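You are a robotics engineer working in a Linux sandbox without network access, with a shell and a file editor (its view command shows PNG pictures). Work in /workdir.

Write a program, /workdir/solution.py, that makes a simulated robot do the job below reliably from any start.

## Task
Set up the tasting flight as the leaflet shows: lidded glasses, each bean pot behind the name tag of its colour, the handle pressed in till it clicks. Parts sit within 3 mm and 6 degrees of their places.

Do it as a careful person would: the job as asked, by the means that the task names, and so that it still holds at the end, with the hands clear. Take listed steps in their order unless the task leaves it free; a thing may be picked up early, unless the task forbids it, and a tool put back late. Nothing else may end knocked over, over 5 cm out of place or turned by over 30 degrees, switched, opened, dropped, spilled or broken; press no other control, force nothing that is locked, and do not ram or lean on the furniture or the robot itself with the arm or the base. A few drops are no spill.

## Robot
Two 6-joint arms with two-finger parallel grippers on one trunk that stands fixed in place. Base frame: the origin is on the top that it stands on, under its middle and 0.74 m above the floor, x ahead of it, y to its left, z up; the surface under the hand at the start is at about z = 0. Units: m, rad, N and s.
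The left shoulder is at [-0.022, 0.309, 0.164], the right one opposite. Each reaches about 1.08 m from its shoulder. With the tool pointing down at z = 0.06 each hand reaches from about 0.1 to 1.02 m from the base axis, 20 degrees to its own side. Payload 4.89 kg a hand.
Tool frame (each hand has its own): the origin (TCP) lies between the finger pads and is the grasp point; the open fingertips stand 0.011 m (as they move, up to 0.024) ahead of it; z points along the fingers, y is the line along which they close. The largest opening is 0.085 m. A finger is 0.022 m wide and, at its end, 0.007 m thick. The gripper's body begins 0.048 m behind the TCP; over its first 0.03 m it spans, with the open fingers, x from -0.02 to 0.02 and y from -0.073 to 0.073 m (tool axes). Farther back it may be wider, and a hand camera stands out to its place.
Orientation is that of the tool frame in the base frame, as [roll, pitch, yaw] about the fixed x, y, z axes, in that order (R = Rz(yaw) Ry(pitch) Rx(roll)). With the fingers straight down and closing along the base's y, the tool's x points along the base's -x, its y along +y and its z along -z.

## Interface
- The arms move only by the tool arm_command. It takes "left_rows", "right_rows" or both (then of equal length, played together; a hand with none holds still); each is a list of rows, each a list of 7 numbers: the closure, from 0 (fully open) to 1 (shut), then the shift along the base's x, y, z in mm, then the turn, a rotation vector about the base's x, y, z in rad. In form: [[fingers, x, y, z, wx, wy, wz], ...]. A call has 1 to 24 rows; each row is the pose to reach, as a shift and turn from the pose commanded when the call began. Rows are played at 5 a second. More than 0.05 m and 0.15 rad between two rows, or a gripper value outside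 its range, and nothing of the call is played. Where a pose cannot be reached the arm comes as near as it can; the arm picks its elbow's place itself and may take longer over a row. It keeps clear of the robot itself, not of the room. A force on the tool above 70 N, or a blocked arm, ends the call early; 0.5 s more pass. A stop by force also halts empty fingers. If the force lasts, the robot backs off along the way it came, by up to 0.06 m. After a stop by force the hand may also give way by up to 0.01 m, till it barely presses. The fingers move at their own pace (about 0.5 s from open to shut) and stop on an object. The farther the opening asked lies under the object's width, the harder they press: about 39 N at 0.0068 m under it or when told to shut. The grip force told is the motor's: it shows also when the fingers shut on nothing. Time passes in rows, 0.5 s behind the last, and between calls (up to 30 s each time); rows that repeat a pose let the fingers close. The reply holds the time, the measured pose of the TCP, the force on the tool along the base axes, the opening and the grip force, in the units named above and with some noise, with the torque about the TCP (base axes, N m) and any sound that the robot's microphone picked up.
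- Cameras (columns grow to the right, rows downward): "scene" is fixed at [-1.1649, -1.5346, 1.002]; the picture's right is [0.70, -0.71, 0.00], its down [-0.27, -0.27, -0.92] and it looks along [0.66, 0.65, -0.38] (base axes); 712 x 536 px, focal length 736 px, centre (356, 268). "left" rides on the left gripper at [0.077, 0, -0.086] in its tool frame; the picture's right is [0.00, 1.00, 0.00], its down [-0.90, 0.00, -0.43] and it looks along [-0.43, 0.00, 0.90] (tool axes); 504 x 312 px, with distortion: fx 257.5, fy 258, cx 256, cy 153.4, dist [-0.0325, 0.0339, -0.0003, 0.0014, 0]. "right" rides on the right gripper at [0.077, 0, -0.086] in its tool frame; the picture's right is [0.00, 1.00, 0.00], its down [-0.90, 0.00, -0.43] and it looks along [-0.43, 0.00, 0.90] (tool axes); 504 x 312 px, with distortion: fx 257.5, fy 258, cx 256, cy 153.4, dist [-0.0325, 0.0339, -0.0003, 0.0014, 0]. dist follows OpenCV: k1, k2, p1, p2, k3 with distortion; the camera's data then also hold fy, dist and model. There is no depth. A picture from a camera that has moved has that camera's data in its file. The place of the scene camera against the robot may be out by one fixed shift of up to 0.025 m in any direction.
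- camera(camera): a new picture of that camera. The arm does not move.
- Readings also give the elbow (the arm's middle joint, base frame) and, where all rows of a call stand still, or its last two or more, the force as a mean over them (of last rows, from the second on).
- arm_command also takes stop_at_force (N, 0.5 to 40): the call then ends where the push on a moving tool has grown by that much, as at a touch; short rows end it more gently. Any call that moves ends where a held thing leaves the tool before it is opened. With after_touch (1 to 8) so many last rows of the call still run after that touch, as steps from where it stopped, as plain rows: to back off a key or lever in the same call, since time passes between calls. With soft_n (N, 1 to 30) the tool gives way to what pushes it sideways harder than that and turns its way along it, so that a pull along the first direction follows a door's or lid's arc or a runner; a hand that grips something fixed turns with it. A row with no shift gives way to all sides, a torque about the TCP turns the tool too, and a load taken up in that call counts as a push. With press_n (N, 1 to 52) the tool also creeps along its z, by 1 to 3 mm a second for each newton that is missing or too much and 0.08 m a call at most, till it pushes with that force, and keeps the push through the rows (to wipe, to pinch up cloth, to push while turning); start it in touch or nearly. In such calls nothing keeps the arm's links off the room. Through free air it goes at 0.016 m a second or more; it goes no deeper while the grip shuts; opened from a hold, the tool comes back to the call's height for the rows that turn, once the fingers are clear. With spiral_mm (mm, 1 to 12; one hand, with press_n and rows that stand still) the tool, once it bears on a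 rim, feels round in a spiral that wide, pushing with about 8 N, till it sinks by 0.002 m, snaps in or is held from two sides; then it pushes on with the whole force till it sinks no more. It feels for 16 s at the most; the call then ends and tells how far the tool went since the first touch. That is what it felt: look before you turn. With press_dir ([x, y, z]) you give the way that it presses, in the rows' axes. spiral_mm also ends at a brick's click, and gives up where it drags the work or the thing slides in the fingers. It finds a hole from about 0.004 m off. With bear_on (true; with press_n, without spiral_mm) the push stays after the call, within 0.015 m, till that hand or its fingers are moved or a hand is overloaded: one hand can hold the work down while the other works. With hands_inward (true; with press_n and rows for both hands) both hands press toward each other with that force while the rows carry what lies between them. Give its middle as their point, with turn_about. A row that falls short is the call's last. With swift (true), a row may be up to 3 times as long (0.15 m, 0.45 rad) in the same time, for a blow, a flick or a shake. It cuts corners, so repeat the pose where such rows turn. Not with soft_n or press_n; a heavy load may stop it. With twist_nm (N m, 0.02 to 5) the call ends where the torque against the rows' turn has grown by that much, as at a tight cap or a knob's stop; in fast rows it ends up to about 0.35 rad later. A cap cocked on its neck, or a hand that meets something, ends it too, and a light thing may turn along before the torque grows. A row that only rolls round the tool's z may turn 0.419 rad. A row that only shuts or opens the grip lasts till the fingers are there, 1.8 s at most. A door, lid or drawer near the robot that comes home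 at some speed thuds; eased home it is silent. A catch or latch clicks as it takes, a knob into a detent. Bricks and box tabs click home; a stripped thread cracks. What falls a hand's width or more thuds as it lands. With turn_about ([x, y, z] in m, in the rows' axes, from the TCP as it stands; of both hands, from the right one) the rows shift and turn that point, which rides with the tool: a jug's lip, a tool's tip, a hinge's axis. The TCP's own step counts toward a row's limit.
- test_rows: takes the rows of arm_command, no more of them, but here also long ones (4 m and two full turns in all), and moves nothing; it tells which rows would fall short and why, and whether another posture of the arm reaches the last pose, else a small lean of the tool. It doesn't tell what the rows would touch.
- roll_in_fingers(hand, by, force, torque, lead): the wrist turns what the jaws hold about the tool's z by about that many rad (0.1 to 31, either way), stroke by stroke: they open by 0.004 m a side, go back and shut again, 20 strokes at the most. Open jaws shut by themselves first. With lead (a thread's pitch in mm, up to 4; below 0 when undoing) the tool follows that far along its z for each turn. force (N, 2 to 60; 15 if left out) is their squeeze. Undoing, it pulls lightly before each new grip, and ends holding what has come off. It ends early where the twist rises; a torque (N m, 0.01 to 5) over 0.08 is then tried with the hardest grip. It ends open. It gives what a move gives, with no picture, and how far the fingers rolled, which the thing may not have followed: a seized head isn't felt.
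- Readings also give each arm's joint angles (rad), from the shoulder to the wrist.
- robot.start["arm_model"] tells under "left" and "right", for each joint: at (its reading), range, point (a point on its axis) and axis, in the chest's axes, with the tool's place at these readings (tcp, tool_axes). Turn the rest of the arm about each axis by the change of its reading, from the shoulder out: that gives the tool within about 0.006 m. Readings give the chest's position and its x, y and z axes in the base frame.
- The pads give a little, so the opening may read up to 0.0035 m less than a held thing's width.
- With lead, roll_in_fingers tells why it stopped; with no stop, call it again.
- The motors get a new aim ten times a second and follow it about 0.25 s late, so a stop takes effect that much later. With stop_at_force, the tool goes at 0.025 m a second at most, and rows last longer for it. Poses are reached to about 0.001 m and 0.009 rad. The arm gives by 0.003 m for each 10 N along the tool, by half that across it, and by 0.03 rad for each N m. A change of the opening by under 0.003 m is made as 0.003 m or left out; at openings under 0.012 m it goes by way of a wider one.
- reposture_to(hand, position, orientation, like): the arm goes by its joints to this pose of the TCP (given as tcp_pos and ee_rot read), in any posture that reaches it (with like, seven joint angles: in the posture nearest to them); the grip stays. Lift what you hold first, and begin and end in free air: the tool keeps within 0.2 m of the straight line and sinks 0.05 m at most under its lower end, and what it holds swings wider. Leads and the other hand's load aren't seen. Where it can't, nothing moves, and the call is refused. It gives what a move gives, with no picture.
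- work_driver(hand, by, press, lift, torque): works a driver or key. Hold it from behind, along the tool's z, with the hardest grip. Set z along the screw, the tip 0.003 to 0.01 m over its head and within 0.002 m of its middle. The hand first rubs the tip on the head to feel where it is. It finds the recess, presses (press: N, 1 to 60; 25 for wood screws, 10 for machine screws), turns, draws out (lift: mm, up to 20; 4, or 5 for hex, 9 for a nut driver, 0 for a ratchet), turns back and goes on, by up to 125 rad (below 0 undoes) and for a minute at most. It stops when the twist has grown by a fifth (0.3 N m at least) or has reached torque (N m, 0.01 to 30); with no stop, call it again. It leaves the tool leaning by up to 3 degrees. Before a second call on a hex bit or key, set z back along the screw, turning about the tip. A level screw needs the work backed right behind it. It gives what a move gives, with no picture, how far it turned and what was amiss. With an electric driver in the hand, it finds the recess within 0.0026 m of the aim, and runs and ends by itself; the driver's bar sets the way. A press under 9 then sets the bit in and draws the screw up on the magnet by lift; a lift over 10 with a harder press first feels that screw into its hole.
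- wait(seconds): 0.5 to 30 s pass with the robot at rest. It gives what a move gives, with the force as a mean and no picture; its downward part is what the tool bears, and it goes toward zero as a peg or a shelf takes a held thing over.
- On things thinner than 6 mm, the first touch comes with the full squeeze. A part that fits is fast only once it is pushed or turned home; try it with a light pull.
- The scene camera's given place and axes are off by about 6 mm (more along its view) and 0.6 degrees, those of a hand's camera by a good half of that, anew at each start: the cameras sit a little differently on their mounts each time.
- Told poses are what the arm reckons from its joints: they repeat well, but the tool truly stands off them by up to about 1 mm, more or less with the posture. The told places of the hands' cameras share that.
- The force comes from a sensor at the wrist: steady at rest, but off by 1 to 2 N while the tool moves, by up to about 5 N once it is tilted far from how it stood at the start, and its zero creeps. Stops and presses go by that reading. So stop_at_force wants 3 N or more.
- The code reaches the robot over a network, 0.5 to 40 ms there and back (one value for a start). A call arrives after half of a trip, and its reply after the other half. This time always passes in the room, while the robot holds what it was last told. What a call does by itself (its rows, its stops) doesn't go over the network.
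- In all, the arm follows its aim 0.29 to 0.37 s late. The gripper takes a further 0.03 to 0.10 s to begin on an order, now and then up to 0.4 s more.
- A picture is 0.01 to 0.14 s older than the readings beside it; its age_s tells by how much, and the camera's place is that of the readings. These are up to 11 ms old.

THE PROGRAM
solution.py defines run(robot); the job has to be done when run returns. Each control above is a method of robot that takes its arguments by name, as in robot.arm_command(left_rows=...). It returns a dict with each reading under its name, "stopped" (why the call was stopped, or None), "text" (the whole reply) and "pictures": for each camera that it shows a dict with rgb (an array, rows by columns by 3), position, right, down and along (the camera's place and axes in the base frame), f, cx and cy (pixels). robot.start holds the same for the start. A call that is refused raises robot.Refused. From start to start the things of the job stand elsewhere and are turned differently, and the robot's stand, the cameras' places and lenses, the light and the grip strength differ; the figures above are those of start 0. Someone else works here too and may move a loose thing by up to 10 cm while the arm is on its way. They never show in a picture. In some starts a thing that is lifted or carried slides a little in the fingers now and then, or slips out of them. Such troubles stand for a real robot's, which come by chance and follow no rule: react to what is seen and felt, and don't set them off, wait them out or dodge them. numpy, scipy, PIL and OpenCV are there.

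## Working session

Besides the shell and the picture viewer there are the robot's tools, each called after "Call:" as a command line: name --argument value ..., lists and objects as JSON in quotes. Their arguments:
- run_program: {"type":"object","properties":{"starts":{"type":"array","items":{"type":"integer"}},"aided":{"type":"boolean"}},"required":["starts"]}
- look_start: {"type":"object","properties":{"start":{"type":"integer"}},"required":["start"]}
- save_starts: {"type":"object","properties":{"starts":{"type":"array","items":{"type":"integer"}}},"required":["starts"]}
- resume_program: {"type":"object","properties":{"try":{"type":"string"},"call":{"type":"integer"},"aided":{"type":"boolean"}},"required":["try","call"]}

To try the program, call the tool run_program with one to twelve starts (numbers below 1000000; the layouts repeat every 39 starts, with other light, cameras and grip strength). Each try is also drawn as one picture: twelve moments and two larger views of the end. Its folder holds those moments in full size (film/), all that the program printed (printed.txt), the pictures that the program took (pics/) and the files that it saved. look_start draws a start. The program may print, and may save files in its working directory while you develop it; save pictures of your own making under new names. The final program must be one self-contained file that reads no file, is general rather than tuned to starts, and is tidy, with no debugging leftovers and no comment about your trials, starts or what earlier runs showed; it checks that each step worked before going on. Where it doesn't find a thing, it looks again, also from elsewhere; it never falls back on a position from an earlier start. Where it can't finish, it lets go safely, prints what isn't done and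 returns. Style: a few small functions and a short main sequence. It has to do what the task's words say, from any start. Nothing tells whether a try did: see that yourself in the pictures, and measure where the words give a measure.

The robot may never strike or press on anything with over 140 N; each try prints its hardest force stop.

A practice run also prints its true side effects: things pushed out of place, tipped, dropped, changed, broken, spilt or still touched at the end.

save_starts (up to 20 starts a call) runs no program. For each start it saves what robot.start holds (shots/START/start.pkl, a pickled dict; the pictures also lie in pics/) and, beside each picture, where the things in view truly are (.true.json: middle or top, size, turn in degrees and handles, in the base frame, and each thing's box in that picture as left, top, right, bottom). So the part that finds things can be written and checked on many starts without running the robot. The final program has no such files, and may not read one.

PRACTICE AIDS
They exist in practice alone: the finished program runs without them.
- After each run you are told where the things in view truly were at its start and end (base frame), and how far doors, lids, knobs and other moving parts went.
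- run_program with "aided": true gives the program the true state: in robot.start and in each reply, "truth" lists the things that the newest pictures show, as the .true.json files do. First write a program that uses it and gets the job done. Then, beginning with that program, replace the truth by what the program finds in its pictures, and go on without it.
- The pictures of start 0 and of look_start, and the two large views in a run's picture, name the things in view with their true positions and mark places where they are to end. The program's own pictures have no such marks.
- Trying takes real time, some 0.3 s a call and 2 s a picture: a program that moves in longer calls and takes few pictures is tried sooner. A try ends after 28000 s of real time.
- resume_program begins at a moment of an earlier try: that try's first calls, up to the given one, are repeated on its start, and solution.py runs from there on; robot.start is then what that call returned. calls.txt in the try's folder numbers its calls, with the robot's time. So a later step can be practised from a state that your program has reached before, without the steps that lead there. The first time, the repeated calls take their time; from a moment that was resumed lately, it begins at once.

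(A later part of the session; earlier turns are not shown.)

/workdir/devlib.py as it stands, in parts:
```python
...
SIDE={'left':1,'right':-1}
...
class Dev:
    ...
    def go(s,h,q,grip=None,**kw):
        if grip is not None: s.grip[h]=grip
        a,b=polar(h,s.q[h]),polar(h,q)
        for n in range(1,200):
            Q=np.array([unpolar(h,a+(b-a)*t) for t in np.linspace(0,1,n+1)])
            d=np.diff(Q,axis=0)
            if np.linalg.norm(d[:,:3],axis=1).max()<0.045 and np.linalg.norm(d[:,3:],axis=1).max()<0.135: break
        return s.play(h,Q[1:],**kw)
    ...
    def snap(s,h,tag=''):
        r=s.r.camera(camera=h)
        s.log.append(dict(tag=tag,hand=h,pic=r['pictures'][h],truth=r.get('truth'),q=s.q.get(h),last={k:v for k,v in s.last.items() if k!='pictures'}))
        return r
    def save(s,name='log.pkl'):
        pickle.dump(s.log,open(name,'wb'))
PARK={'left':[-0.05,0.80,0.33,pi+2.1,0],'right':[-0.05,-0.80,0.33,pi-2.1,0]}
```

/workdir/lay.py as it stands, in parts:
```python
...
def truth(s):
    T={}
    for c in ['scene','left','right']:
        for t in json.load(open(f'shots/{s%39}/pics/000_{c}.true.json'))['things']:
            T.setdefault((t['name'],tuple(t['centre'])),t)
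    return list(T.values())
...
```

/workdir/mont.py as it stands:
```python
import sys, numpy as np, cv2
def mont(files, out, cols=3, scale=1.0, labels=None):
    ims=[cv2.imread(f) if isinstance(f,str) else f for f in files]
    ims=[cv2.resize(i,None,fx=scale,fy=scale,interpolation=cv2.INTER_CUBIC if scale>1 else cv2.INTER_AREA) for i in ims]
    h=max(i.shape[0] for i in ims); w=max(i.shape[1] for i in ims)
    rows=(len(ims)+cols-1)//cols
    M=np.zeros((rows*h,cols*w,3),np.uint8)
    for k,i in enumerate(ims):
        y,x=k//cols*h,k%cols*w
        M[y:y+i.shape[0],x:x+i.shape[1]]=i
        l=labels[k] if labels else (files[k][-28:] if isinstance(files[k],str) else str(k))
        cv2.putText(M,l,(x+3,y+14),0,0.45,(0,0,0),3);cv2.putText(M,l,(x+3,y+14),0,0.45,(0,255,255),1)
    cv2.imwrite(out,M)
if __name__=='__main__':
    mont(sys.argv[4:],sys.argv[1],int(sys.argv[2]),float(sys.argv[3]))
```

```bash
cd /workdir; sed -e "s/{'stops so far[^}]*}//; s/the force on the tool changed by as much as was asked; the commanded pose now lies on the row's line, as far along as the tool got/TOUCH/; s/; the commanded pose is now the measured one//" runs/006_start1/printed.txt | grep -v "^\['time" | cut -c1-260 | head -110
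```

```text
{'flight board': 1, 'tasting glass': 4, 'aroma lid': 4, 'red bean pot': 1, 'red name tag': 1, 'orange bean pot': 1, 'orange name tag': 1, 'purple bean pot': 1, 'purple name tag': 1, 'green bean pot': 1}
left go [0.4203 0.1    0.3    3.1416 0.    ] err mm [-0.1 -0.  -0.3] rot [-0.0004  0.001   0.0016] t 12.0
left go [0.4206 0.1    0.3    3.1416 0.    ] err mm [-0.4 -0.  -0.3] rot [-0.0004  0.001   0.0016] t 13.1
left go [0.4203 0.1    0.3    3.1416 0.    ] err mm [-0.1 -0.  -0.3] rot [-0.0004  0.001   0.0016] t 14.1
left go [0.4203 0.1003 0.3    3.1416 0.    ] err mm [-0.1 -0.3 -0.3] rot [-0.0004  0.001   0.0016] t 15.2
left go [0.4203 0.1003 0.3    3.1436 0.    ] err mm [-0.1 -0.3 -0.3] rot [-0.0004  0.001  -0.0004] t 16.3
left go [0.4203 0.1003 0.3    3.1456 0.    ] err mm [-0.1 -0.3 -0.3] rot [-0.0004  0.001  -0.0024] t 17.4
left go [0.4203 0.1003 0.3    3.1476 0.    ] err mm [-0.1 -0.3 -0.3] rot [-0.0004  0.001  -0.0044] t 18.4
left go [0.4203 0.1003 0.3    3.1456 0.    ] err mm [-0.1 -0.3 -0.3] rot [-0.0004  0.001  -0.0024] t 19.5
left go [0.4203 0.1003 0.3    3.1436 0.    ] err mm [-0.1 -0.3 -0.3] rot [-0.0004  0.001  -0.0004] t 20.6
left go [4.2030e-01 1.0030e-01 3.0000e-01 3.1436e+00 2.0000e-03] err mm [-0.1 -0.3 -0.3] rot [-0.0004 -0.001  -0.0004] t 21.6
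left go [0.4203 0.1003 0.3    3.1436 0.004 ] err mm [-0.1 -0.3 -0.3] rot [-0.0004 -0.003  -0.0004] t 22.7
left go [4.2030e-01 1.0030e-01 3.0000e-01 3.1436e+00 2.0000e-03] err mm [-0.1 -0.3 -0.3] rot [-0.0004 -0.001  -0.0004] t 23.8
left go [4.2030e-01 1.0030e-01 3.0000e-01 3.1436e+00 2.0000e-03] err mm [-0.1 -0.3 -0.3] rot [-0.0004 -0.001  -0.0004] t 24.8
left go [4.2030e-01 1.0030e-01 3.0000e-01 3.1436e+00 2.0000e-03] err mm [-0.1 -0.3 -0.3] rot [-0.0004 -0.001  -0.0004] t 25.9
STOP/short None [ 0.0001 -0.0007  0.055 ]
STOP/short None [ 1.000e-04 -7.000e-04  1.251e-01]
glass grip [0.2491 0.3813 0.1801] [-0.1, 0.0, 0.6] [-0.03, -0.02, 0.01] w 0.0403 0.1 t 33.9 None {}
STOP/short None [-0.0002  0.0003  0.0111]
 lift [0.2488 0.3823 0.1611] [0.0, 0.2, 0.2] [-0.06, 0.0, 0.01] w 0.0403 0.1 t 34.9 None {}
 over [0.2868 0.2047 0.0816] [0.1, 0.1, 0.7] [-0.02, -0.01, 0.01] w 0.0403 0.1 t 38.3 None {}
 down [0.2869 0.2047 0.0639] [0.3, 0.0, 0.4] [-0.03, 0.05, 0.01] w 0.0403 0.0 t 41.0 None {}
 off [0.2862 0.2048 0.1337] [0.4, -0.4, 0.0] [0.06, 0.03, 0.01] w 0.0563 0.1 t 43.9 None {}
[]
STOP/short None [ 0.0223 -0.0262 -0.0002]
STOP/short None [ 0.0217 -0.025   0.0238]
STOP/short None [ 0.02   -0.0233  0.0868]
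glass grip [0.263  0.4407 0.1418] [0.2, -0.1, 0.1] [0.01, 0.02, 0.0] w 0.0403 0.0 t 50.5 None {}
STOP/short None [ 0.0186 -0.0228 -0.0083]
 lift [0.2616 0.4412 0.1417] [0.3, -0.1, 0.1] [0.01, 0.03, 0.01] w 0.0403 0.1 t 51.4 None {}
 over [0.295  0.1356 0.0822] [0.2, -0.3, 0.5] [0.02, 0.0, 0.02] w 0.0403 0.1 t 55.5 None {}
 down [0.2953 0.1352 0.064 ] [0.1, -0.2, 0.1] [0.03, 0.03, 0.0] w 0.0403 0.0 t 58.2 None {}
 off [0.295  0.1355 0.134 ] [0.3, 0.0, 0.1] [-0.02, 0.06, -0.02] w 0.0563 0.1 t 61.1 None {}
[]
glass grip [0.3199 0.3772 0.0553] [0.2, -0.1, 1.0] [0.01, 0.03, 0.02] w 0.0473 28.9 t 68.7 None {}
 lift [0.32   0.3773 0.1499] [0.1, -0.5, -0.7] [0.07, 0.01, -0.02] w 0.0473 28.6 t 70.4 None {}
 over [0.3016 0.0674 0.082 ] [0.2, -0.1, 0.1] [-0.02, 0.02, 0.02] w 0.0473 29.1 t 74.5 None {}
STOP/short stopped in row 5 (left hand): TOUCH [0.0003 0.     0.0134]
 down [0.3019 0.0671 0.0774] [0.0, 0.3, 0.7] [-0.05, 0.0, 0.02] w 0.0473 28.6 t 76.0 stopped in row 5 (left hand): TOUCH {}
 spiral [0.3014 0.0661 0.0676] [0.8, -1.0, 1.5] [0.0, -0.01, -0.01] w 0.0467 28.1 t 85.6 stopped in row 3 (left hand): it sank and bears again, or is held from two sides {'the left tool went since the first touch': [-0.0006, -0.0007, -0.0093]}
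 off [0.3014 0.066  0.1379] [0.0, -0.4, 0.0] [0.06, -0.01, -0.02] w 0.0563 0.1 t 88.5 None {}
[('tasting glass', [0.301, 0.067, 0.043], 4)]
glass grip [0.3404 0.4922 0.0555] [0.6, -0.3, 0.7] [0.03, 0.07, 0.02] w 0.0481 29.0 t 97.1 None {}
 lift [0.3408 0.4922 0.1505] [0.4, -0.4, -0.9] [0.04, 0.07, -0.02] w 0.0481 28.9 t 98.8 None {}
STOP/short stopped in row 11 (left hand): the force on the tool passed its limit at 84 N (the readings are from after the stop) [0.12   0.2408 0.0031]
STOP/short stopped in row 4 (left hand): the force on the tool passed its limit at 92 N (the readings are from after the stop) [0.1124 0.1917 0.0632]
 over [0.4215 0.1872 0.1452] [10.8, -7.2, -4.7] [-0.01, 0.07, -1.25] w 0.0464 12.3 t 102.6 stopped in row 4 (left hand): the force on the tool passed its limit at 92 N (the readings are from after the stop) 
STOP/short stopped in row 4 (left hand): TOUCH [0.0257 0.0413 0.0179]
 down [0.4245 0.1898 0.1467] [3.0, -0.6, -0.1] [0.01, 0.07, -0.49] w 0.0397 9.9 t 103.9 stopped in row 4 (left hand): TOUCH 
 spiral [0.4238 0.1911 0.1462] [2.2, 0.9, -1.1] [0.0, 0.08, -0.05] w 0.0409 1.6 t 104.8 stopped in row 2 (left hand): the held thing left the tool 
 off [0.4235 0.1912 0.2169] [0.1, 0.0, -0.3] [0.0, 0.03, 0.0] w 0.0563 0.1 t 107.7 None 
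[]
STOP/short stopped in row 4 (left hand): the force on the tool passed its limit at 73 N (the readings are from after the stop) [ 0.0007 -0.0002  0.0074]
lid grip [0.3968 0.3539 0.0452] [-0.1, 0.1, 0.3] [-0.02, -0.01, -0.01] w 0.0157 20.7 t 115.7 None 
 lift [0.3957 0.354  0.2202] [0.2, -0.3, -0.3] [0.03, 0.03, 0.0] w 0.0157 21.3 t 117.8 None 
 over [0.2862 0.2042 0.1151] [0.4, 0.2, 0.0] [-0.03, 0.07, 0.03] w 0.0157 21.3 t 121.3 None 
 down [0.2863 0.2041 0.0992] [0.1, 0.0, 0.2] [-0.01, 0.02, 0.02] w 0.0157 20.6 t 124.0 None 
 off [0.2862 0.205  0.1694] [0.1, 0.1, -0.2] [-0.01, -0.01, -0.02] w 0.0244 0.0 t 126.9 None 
[('aroma lid', [0.286, 0.207, 0.029], 0)]
lid grip [0.4226 0.4863 0.0379] [0.4, 0.0, 0.5] [-0.03, 0.07, 0.01] w 0.0159 29.6 t 135.5 None 
 lift [0.4226 0.4861 0.2201] [0.3, 0.2, -0.7] [-0.03, 0.05, -0.02] w 0.0159 29.5 t 137.8 None 
 over [0.2949 0.1351 0.1149] [0.1, 0.1, -0.2] [-0.04, 0.03, 0.01] w 0.0159 29.6 t 142.1 None 
 down [0.2951 0.1352 0.0991] [0.1, 0.2, 0.3] [-0.02, 0.01, 0.02] w 0.0159 29.4 t 144.8 None 
 off [0.2949 0.1352 0.1689] [0.2, 0.1, -0.7] [-0.03, 0.01, -0.01] w 0.0244 0.0 t 147.7 None 
[('aroma lid', [0.298, 0.137, 0.029], 0)]
lid grip [0.5337 0.3646 0.0377] [0.0, -0.1, 0.7] [-0.02, 0.0, 0.01] w 0.0159 18.1 t 156.5 None 
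 lift [0.5338 0.3643 0.22  ] [0.1, 0.2, -0.2] [-0.05, 0.01, -0.03] w 0.0159 17.5 t 158.8 None 
 over [0.3016 0.0668 0.1146] [0.3, 0.3, 0.1] [-0.07, 0.05, -0.01] w 0.0159 17.3 t 163.3 None 
STOP/short stopped in row 6 (left hand): TOUCH [ 0.0008 -0.0006  0.011 ]
 down [0.3024 0.0665 0.11  ] [0.1, -0.1, -0.2] [0.01, 0.01, 0.01] w 0.0157 29.7 t 165.0 stopped in row 6 (left hand): TOUCH 
 spiral [0.3017 0.0673 0.1015] [-1.8, -1.1, 5.7] [-0.23, 0.08, -0.02] w 0.0157 30.2 t 182.3 None {'the left tool went since the first touch': [-0.0002, 0.0008, -0.0085], 'stops so far': '3, the hardest at 92 N'}
 off [0.3015 0.0676 0.1693] [0.3, -0.1, -0.3] [0.01, 0.05, 0.0] w 0.0244 0.0 t 185.6 None 
[('tasting glass', [0.301, 0.067, 0.042], 0), ('aroma lid', [0.301, 0.068, 0.079], 0)]
lid grip [0.536  0.4677 0.0359] [0.0, -0.1, 0.1] [0.02, 0.0, 0.0] w 0.0087 0.0 t 195.0 None 
 lift [0.5359 0.4675 0.2174] [0.0, 0.3, -0.4] [-0.06, 0.0, 0.0] w 0.0087 0.0 t 197.2 None 
 over [ 0.3092 -0.0043  0.1127] [0.1, 0.0, 0.0] [0.01, 0.04, 0.01] w 0.0087 0.1 t 202.4 None 
 down [ 0.3089 -0.0041  0.0967] [-0.3, 0.0, 0.2] [-0.03, -0.06, 0.0] w 0.0087 0.1 t 205.1 None 
 off [ 0.3093 -0.004   0.1671] [0.2, -0.2, -0.3] [0.03, 0.05, -0.02] w 0.0235 0.0 t 208.0 None 
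[]
pot grip [ 0.2541 -0.146   0.0382] [0.0, 0.1, 0.1] [-0.04, -0.02, -0.01] w 0.0319 28.9 t 230.4 None 
 lift [ 0.2542 -0.1462  0.1706] [-0.2, 0.0, -1.0] [0.0, -0.03, -0.02] w 0.0319 29.2 t 232.3 None 
 over [0.2326 0.1989 0.0651] [0.5, 0.1, -0.1] [-0.02, 0.07, -0.01] w 0.0319 29.2 t 236.6 None 
STOP/short stopped in row 6 (right hand): TOUCH [-0.0007  0.0009  0.0124]
 down [0.2321 0.1993 0.0594] [-0.7, 0.8, 0.5] [0.03, 0.01, -0.01] w 0.0319 29.3 t 238.3 stopped in row 6 (right hand): TOUCH 
 spiral [0.2317 0.1998 0.0512] [-0.1, 0.4, 1.2] [0.01, -0.01, 0.0] w 0.0319 28.9 t 242.7 stopped in row 3 (right hand): it sank and bears again, or is held from two sides {'the right tool went since the first touch': [-0.0006, 0.0008, -0.0082], 'stops so far':
 off [0.2314 0.2001 0.1215] [-0.3, -0.2, -0.4] [0.04, -0.05, -0.02] w 0.0403 0.1 t 245.6 None 
[('red bean pot', [0.232, 0.2, 0.029], 0)]
pot grip [ 0.0972 -0.0767  0.0387] [-0.1, 0.1, 0.1] [0.01, -0.03, 0.0] w 0.0316 29.6 t 259.1 None 
 lift [ 0.0969 -0.0768  0.1701] [0.1, 0.2, -0.6] [-0.02, 0.02, -0.02] w 0.0316 28.9 t 260.9 None 
 over [0.2403 0.1292 0.065 ] [-0.4, -0.1, -0.2] [0.0, -0.05, 0.0] w 0.0316 29.3 t 270.2 None 
STOP/short stopped in row 6 (right hand): TOUCH [0.0001 0.0013 0.0124]
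 down [0.2404 0.1302 0.0594] [-0.4, 0.5, -0.2] [0.08, 0.0, 0.0] w 0.0316 29.0 t 271.8 stopped in row 6 (right hand): TOUCH 
 spiral [0.239  0.1301 0.0518] [-0.4, -0.3, 0.9] [0.0, -0.04, 0.0] w 0.0316 29.7 t 276.0 stopped in row 3 (right hand): it sank and bears again, or is held from two sides {'the right tool went since the first touch': [-0.0014, 0.0004, -0.0078], 'stops so far':
 off [0.2387 0.13   0.1215] [-0.4, 0.3, -0.1] [-0.03, -0.05, -0.03] w 0.0403 0.1 t 278.9 None 
[('orange bean pot', [0.239, 0.13, 0.029], 0)]
pot grip [ 0.1584 -0.1341  0.0381] [0.0, 0.3, -0.2] [-0.03, 0.01, 0.01] w 0.0316 29.3 t 287.1 None 
 lift [ 0.1588 -0.1335  0.1699] [-0.1, 0.0, -0.7] [-0.01, -0.03, 0.0] w 0.0316 28.7 t 288.9 None 
 over [0.2481 0.0598 0.0648] [0.0, 0.0, -0.4] [-0.01, 0.01, -0.01] w 0.0316 29.0 t 292.5 None 
STOP/short stopped in row 5 (right hand): TOUCH [0.0003 0.0007 0.0133]
 down [0.2482 0.06   0.0603] [-0.2, 0.1, 0.5] [0.01, -0.06, 0.01] w 0.0316 29.7 t 294.1 stopped in row 5 (right hand): TOUCH 
 spiral [0.2458 0.06   0.0511] [-0.5, 0.0, 0.9] [-0.01, -0.02, -0.01] w 0.0316 29.2 t 299.5 stopped in row 3 (right hand): it sank and bears again, or is held from two sides {'the right tool went since the first touch': [-0.0023, -0.0002, -0.009], 'stops so fa
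 off [0.2456 0.0594 0.1209] [-0.3, 0.1, -0.6] [0.0, -0.05, 0.0] w 0.0403 0.1 t 302.4 None 
[('purple bean pot', [0.247, 0.06, 0.029], 0)]
pot grip [ 0.246  -0.2627  0.0381] [0.2, 0.2, -0.3] [-0.03, 0.02, 0.0] w 0.0319 28.8 t 311.0 None 
 lift [ 0.2461 -0.2623  0.1702] [-0.2, -0.1, -0.9] [0.03, -0.03, -0.01] w 0.0319 29.1 t 312.9 None 
 over [ 0.2549 -0.0102  0.0652] [-0.1, 0.2, 0.0] [-0.02, -0.01, 0.01] w 0.0319 29.3 t 316.8 None 
STOP/short stopped in row 6 (right hand): TOUCH [-0.0002  0.0007  0.0125]
 down [ 0.2552 -0.0096  0.0595] [-0.7, 1.0, 0.2] [0.0, -0.03, -0.01] w 0.0319 29.3 t 318.4 stopped in row 6 (right hand): TOUCH 
 spiral [ 0.2543 -0.0096  0.0512] [-0.5, 0.2, 0.8] [-0.02, -0.04, 0.0] w 0.0319 29.1 t 321.8 stopped in row 3 (right hand): it sank and bears again, or is held from two sides {'the right tool went since the first touch': [-0.0007, 0.0003, -0.0081], 'stops so f
 off [ 0.254  -0.0098  0.1212] [-0.4, -0.2, -0.6] [0.02, -0.05, -0.02] w 0.0403 0.1 t 324.7 None 
```

View /workdir/runs/006_start1/film.png

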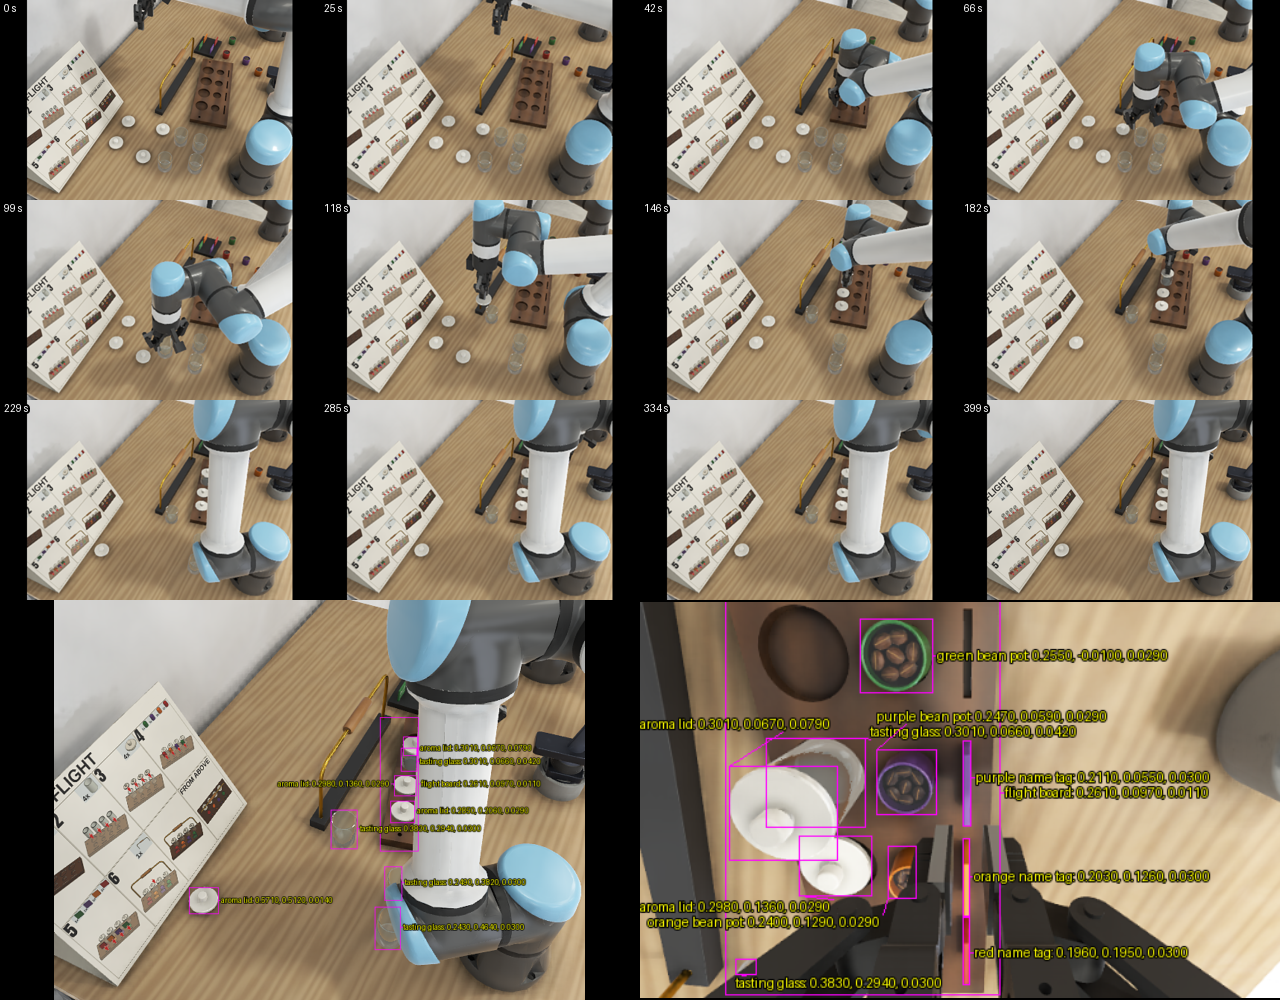

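```bash
cd /workdir; sed -e "s/{'stops so far[^}]*}//; s/the force on the tool changed by as much as was asked; the commanded pose now lies on the row's line, as far along as the tool got/TOUCH/; s/; the commanded pose is now the measured one//" runs/006_start1/printed.txt | grep -v "^\['time" | cut -c1-240 | sed -n 111,126p; ls runs/006_start1/pics/*.png | sed 's/.*\///' | tr '\n' ' '; ls -l --time-style=full-iso runs/006_start1/pics/*.png | awk '{print $7}' | cut -c1-8 | tr '\n' ' '
```

```text
[('green bean pot', [0.255, -0.009, 0.029], 0)]
tag grip [ 0.319  -0.2137  0.0502] [1.1, -0.3, 0.6] [0.03, -0.09, -0.04] w 0.0041 25.8 t 333.7 None 
 lift [ 0.3186 -0.2137  0.1706] [-0.5, 0.0, -0.7] [0.0, -0.07, -0.02] w 0.0041 26.0 t 335.6 None 
 over [0.1968 0.1951 0.0742] [-0.3, 0.0, 0.1] [-0.01, -0.04, -0.01] w 0.0041 25.8 t 340.5 None 
STOP/short stopped in row 6 (right hand): TOUCH [-0.0003  0.0007  0.0129]
 down [0.1967 0.1953 0.0689] [-0.3, 0.2, 0.7] [0.0, -0.07, 0.0] w 0.0041 26.2 t 342.1 stopped in row 6 (right hand): TOUCH 
 spiral [0.1963 0.1963 0.0572] [-0.4, -0.3, 1.2] [0.02, -0.04, -0.01] w 0.0041 26.4 t 345.7 stopped in row 3 (right hand): it sank and bears again, or is held from two sides {'the right tool went since the first touch': [-0.0005, 0.0012, -0
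 off [0.1963 0.1963 0.1275] [-0.5, -0.1, -0.4] [0.01, -0.07, -0.01] w 0.0119 0.0 t 348.4 None 
[('red name tag', [0.196, 0.196, 0.03], 1)]
tag grip [ 0.3749 -0.2199  0.05  ] [1.0, -0.1, -0.2] [0.02, -0.07, -0.04] w 0.0041 25.7 t 357.6 None 
 lift [ 0.3744 -0.2196  0.1702] [0.2, 0.1, -0.7] [-0.02, 0.03, -0.02] w 0.0041 26.2 t 359.4 None 
 over [0.2047 0.1252 0.0741] [-0.4, 0.2, -0.1] [-0.03, -0.06, 0.01] w 0.0041 26.4 t 364.2 None 
STOP/short stopped in row 5 (right hand): TOUCH [0.0003 0.0008 0.0127]
 down [0.2048 0.1258 0.0687] [0.0, 0.7, -0.1] [-0.03, 0.01, 0.0] w 0.0041 26.5 t 365.8 stopped in row 5 (right hand): TOUCH 
 spiral [0.2028 0.1264 0.0568] [-1.0, -0.9, 1.0] [0.04, 0.03, 0.01] w 0.0041 26.4 t 373.6 stopped in row 3 (right hand): it sank and bears again, or is held from two sides {'the right tool went since the first touch': [-0.0011, 0.0002, -0.0
 off [0.2034 0.1268 0.1269] [0.1, 0.3, -0.5] [-0.03, 0.02, -0.02] w 0.0119 0.1 t 376.5 None 
000_left.png 000_right.png 000_scene.png 002_right.png 007_left.png 029_left.png 036_left.png 041_left.png 046_left.png 053_left.png 058_left.png 063_left.png 070_left.png 076_left.png 081_left.png 088_left.png 094_left.png 099_left.png 106_left.png 111_left.png 116_left.png 123_left.png 128_left.png 132_left.png 140_left.png 146_left.png 150_left.png 157_left.png 162_left.png 171_right.png 178_right.png 184_right.png 190_right.png 198_right.png 203_right.png 207_right.png 214_right.png 220_right.png 224_right.png 231_right.png 236_right.png 240_right.png 247_right.png 252_right.png 257_right.png 263_right.png 269_right.png 273_right.png 279_right.png 285_right.png 00:00:00 00:00:00 00:00:00 00:00:00 00:00:00 00:00:00 00:00:00 00:00:00 00:00:00 00:00:00 00:00:00 00:00:00 00:00:00 00:00:00 00:00:00 00:00:00 00:00:00 00:00:00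 00:00:00 00:00:00 00:00:00 00:00:00 00:00:00 00:00:00 00:00:00 00:00:00 00:00:00 00:00:00 00:00:00 00:00:00 00:00:00 00:00:00 00:00:00 00:00:00 00:00:00 00:00:00 00:00:00 00:00:00 00:00:00 00:00:00 00:00:00 00:00:00 00:00:00 00:00:00 00:00:00 00:00:00 00:00:00 00:00:00 00:00:00 00:00:00 
```

```bash
cd /workdir; P=runs/006_start1/pics; python3 mont.py v/a.png 4 1 $P/{063,070,076,128,132,140,146}_left.png $P/{171,178,184,190,247,252,257,263,269}_right.png
```

```text
(no output)
```

View /workdir/v/a.png

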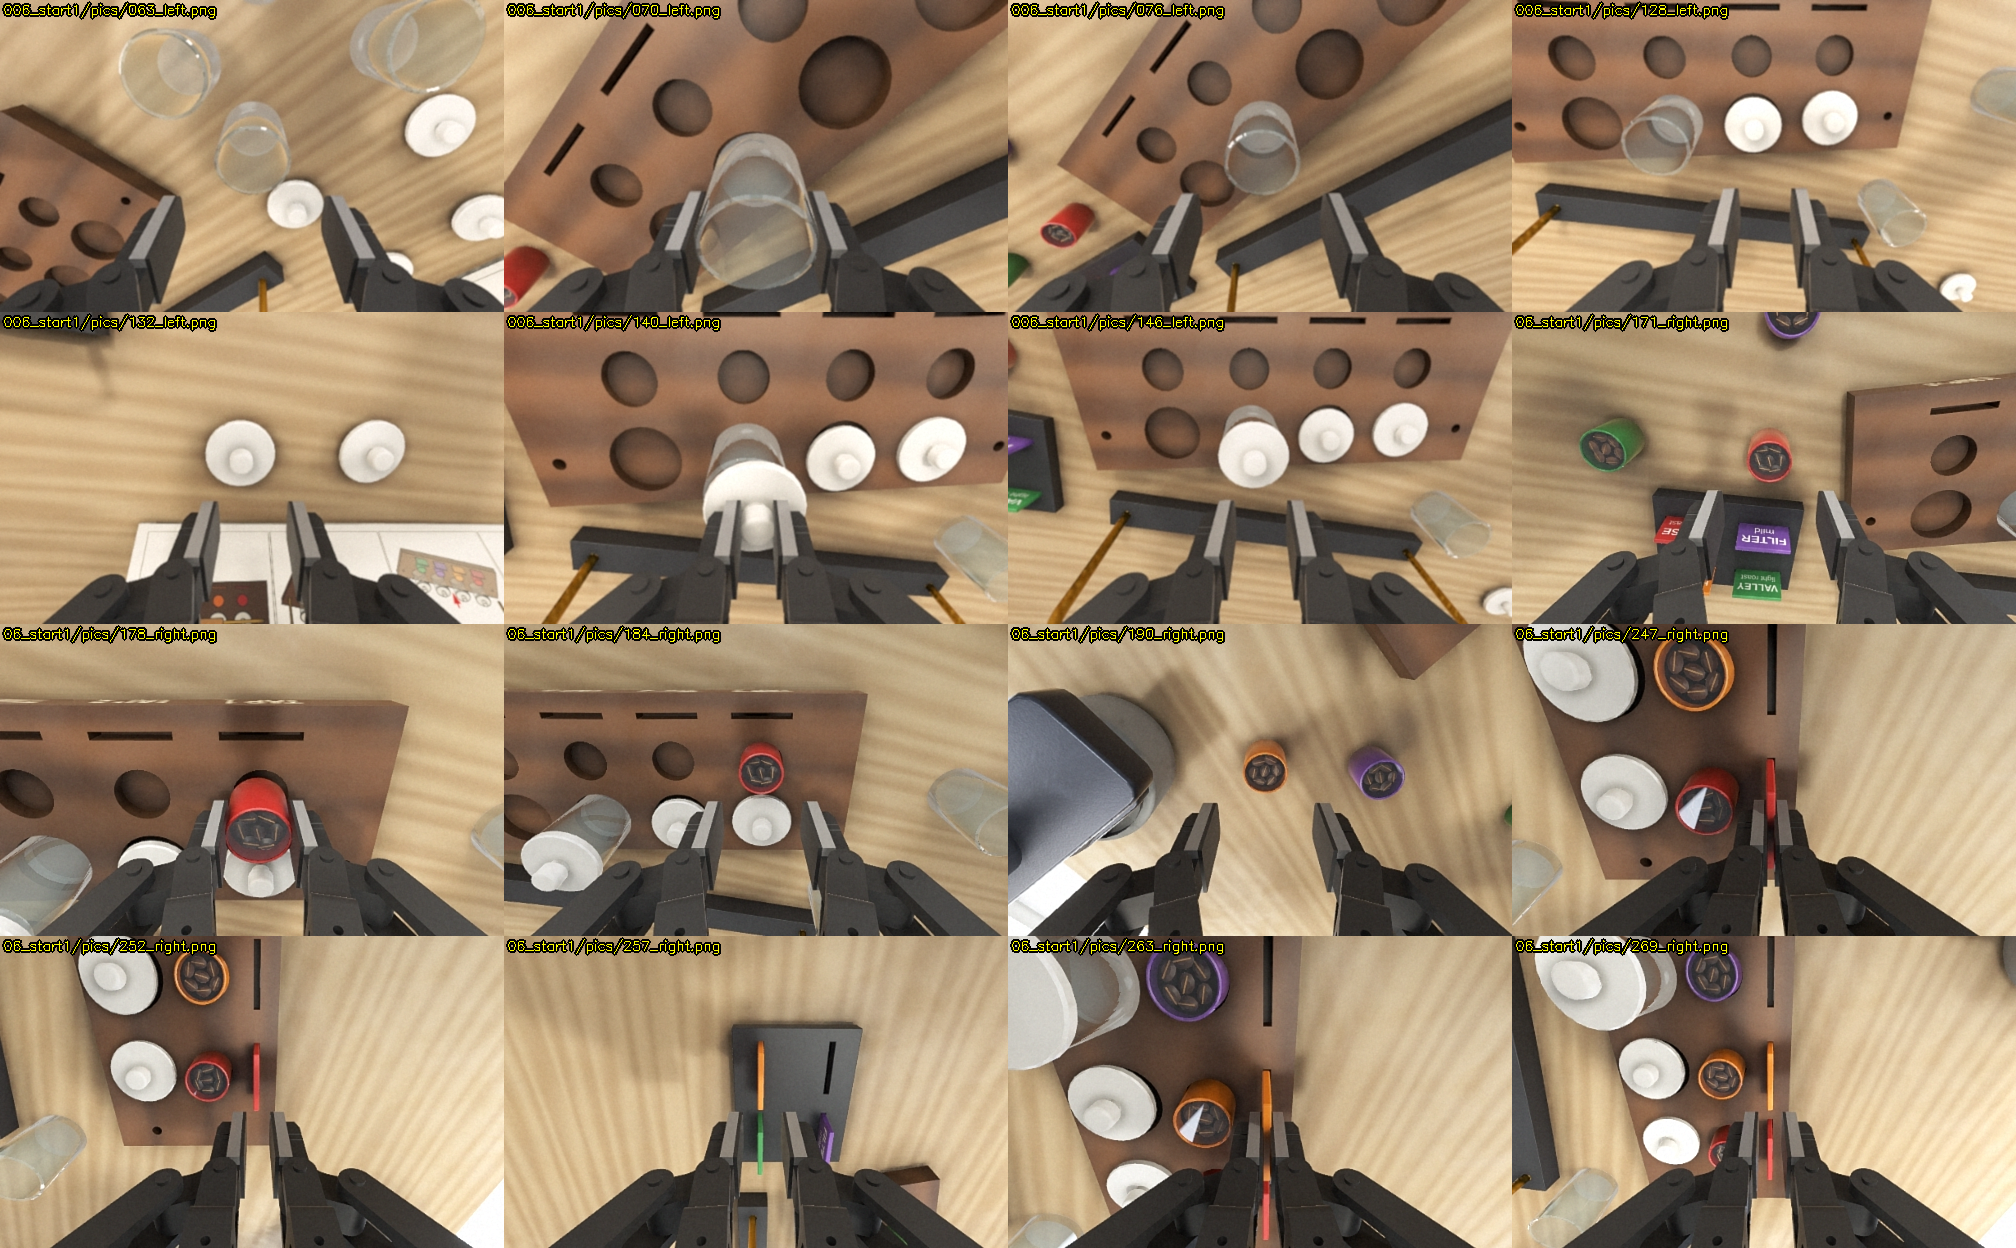

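```bash
cd /workdir; cat devlib.py > solution.py; python3 - >> solution.py <<'E'
import pickle
from lay import truth
B={}
for s in range(40):
    st=pickle.load(open(f'shots/{s}/start.pkl','rb'))
    B[tuple(st['left_tcp_pos'][:2])]=(s,[t for t in truth(s) if 'board' in t['name']][0]['centre'][:2])
print('B=',B)
E
cat >> solution.py <<'E'
def run(robot):
    d=Dev(robot); t0=time.time()
    k=min(B,key=lambda k:np.linalg.norm(np.subtract(k,robot.start['left_tcp_pos'][:2]))); bc=B[k][1]
    d.go('right',PARK['right'])
    for h,s in SIDE.items():
        d.go(h,[0.45,0.33*s,0.31,pi,0]); d.snap(h,'a')
        d.go(h,[0.33,0.45*s,0.28,pi,0.44]); d.snap(h,'b')
        d.go(h,[0.30,0.12*s,0.28,pi,0.44]); d.snap(h,'c')
        d.go(h,[0.47,0.08*s,0.32,pi,0.3]); d.snap(h,'d')
        head=np.arctan2(bc[1]-0.42*s,bc[0]-0.06)+s*np.arcsin(0.134/np.hypot(bc[1]-0.42*s,bc[0]-0.06))
        for tw in (-2,0,2):
            d.go(h,[*bc,0.2,head+pi+tw,0]); d.snap(h,'cal')
        if s>0: d.go(h,[*PARK[h][:3],PARK[h][3]+2,0])
    d.save(); print(B[k][0],time.time()-t0)
E
```

```text
(no output)
```

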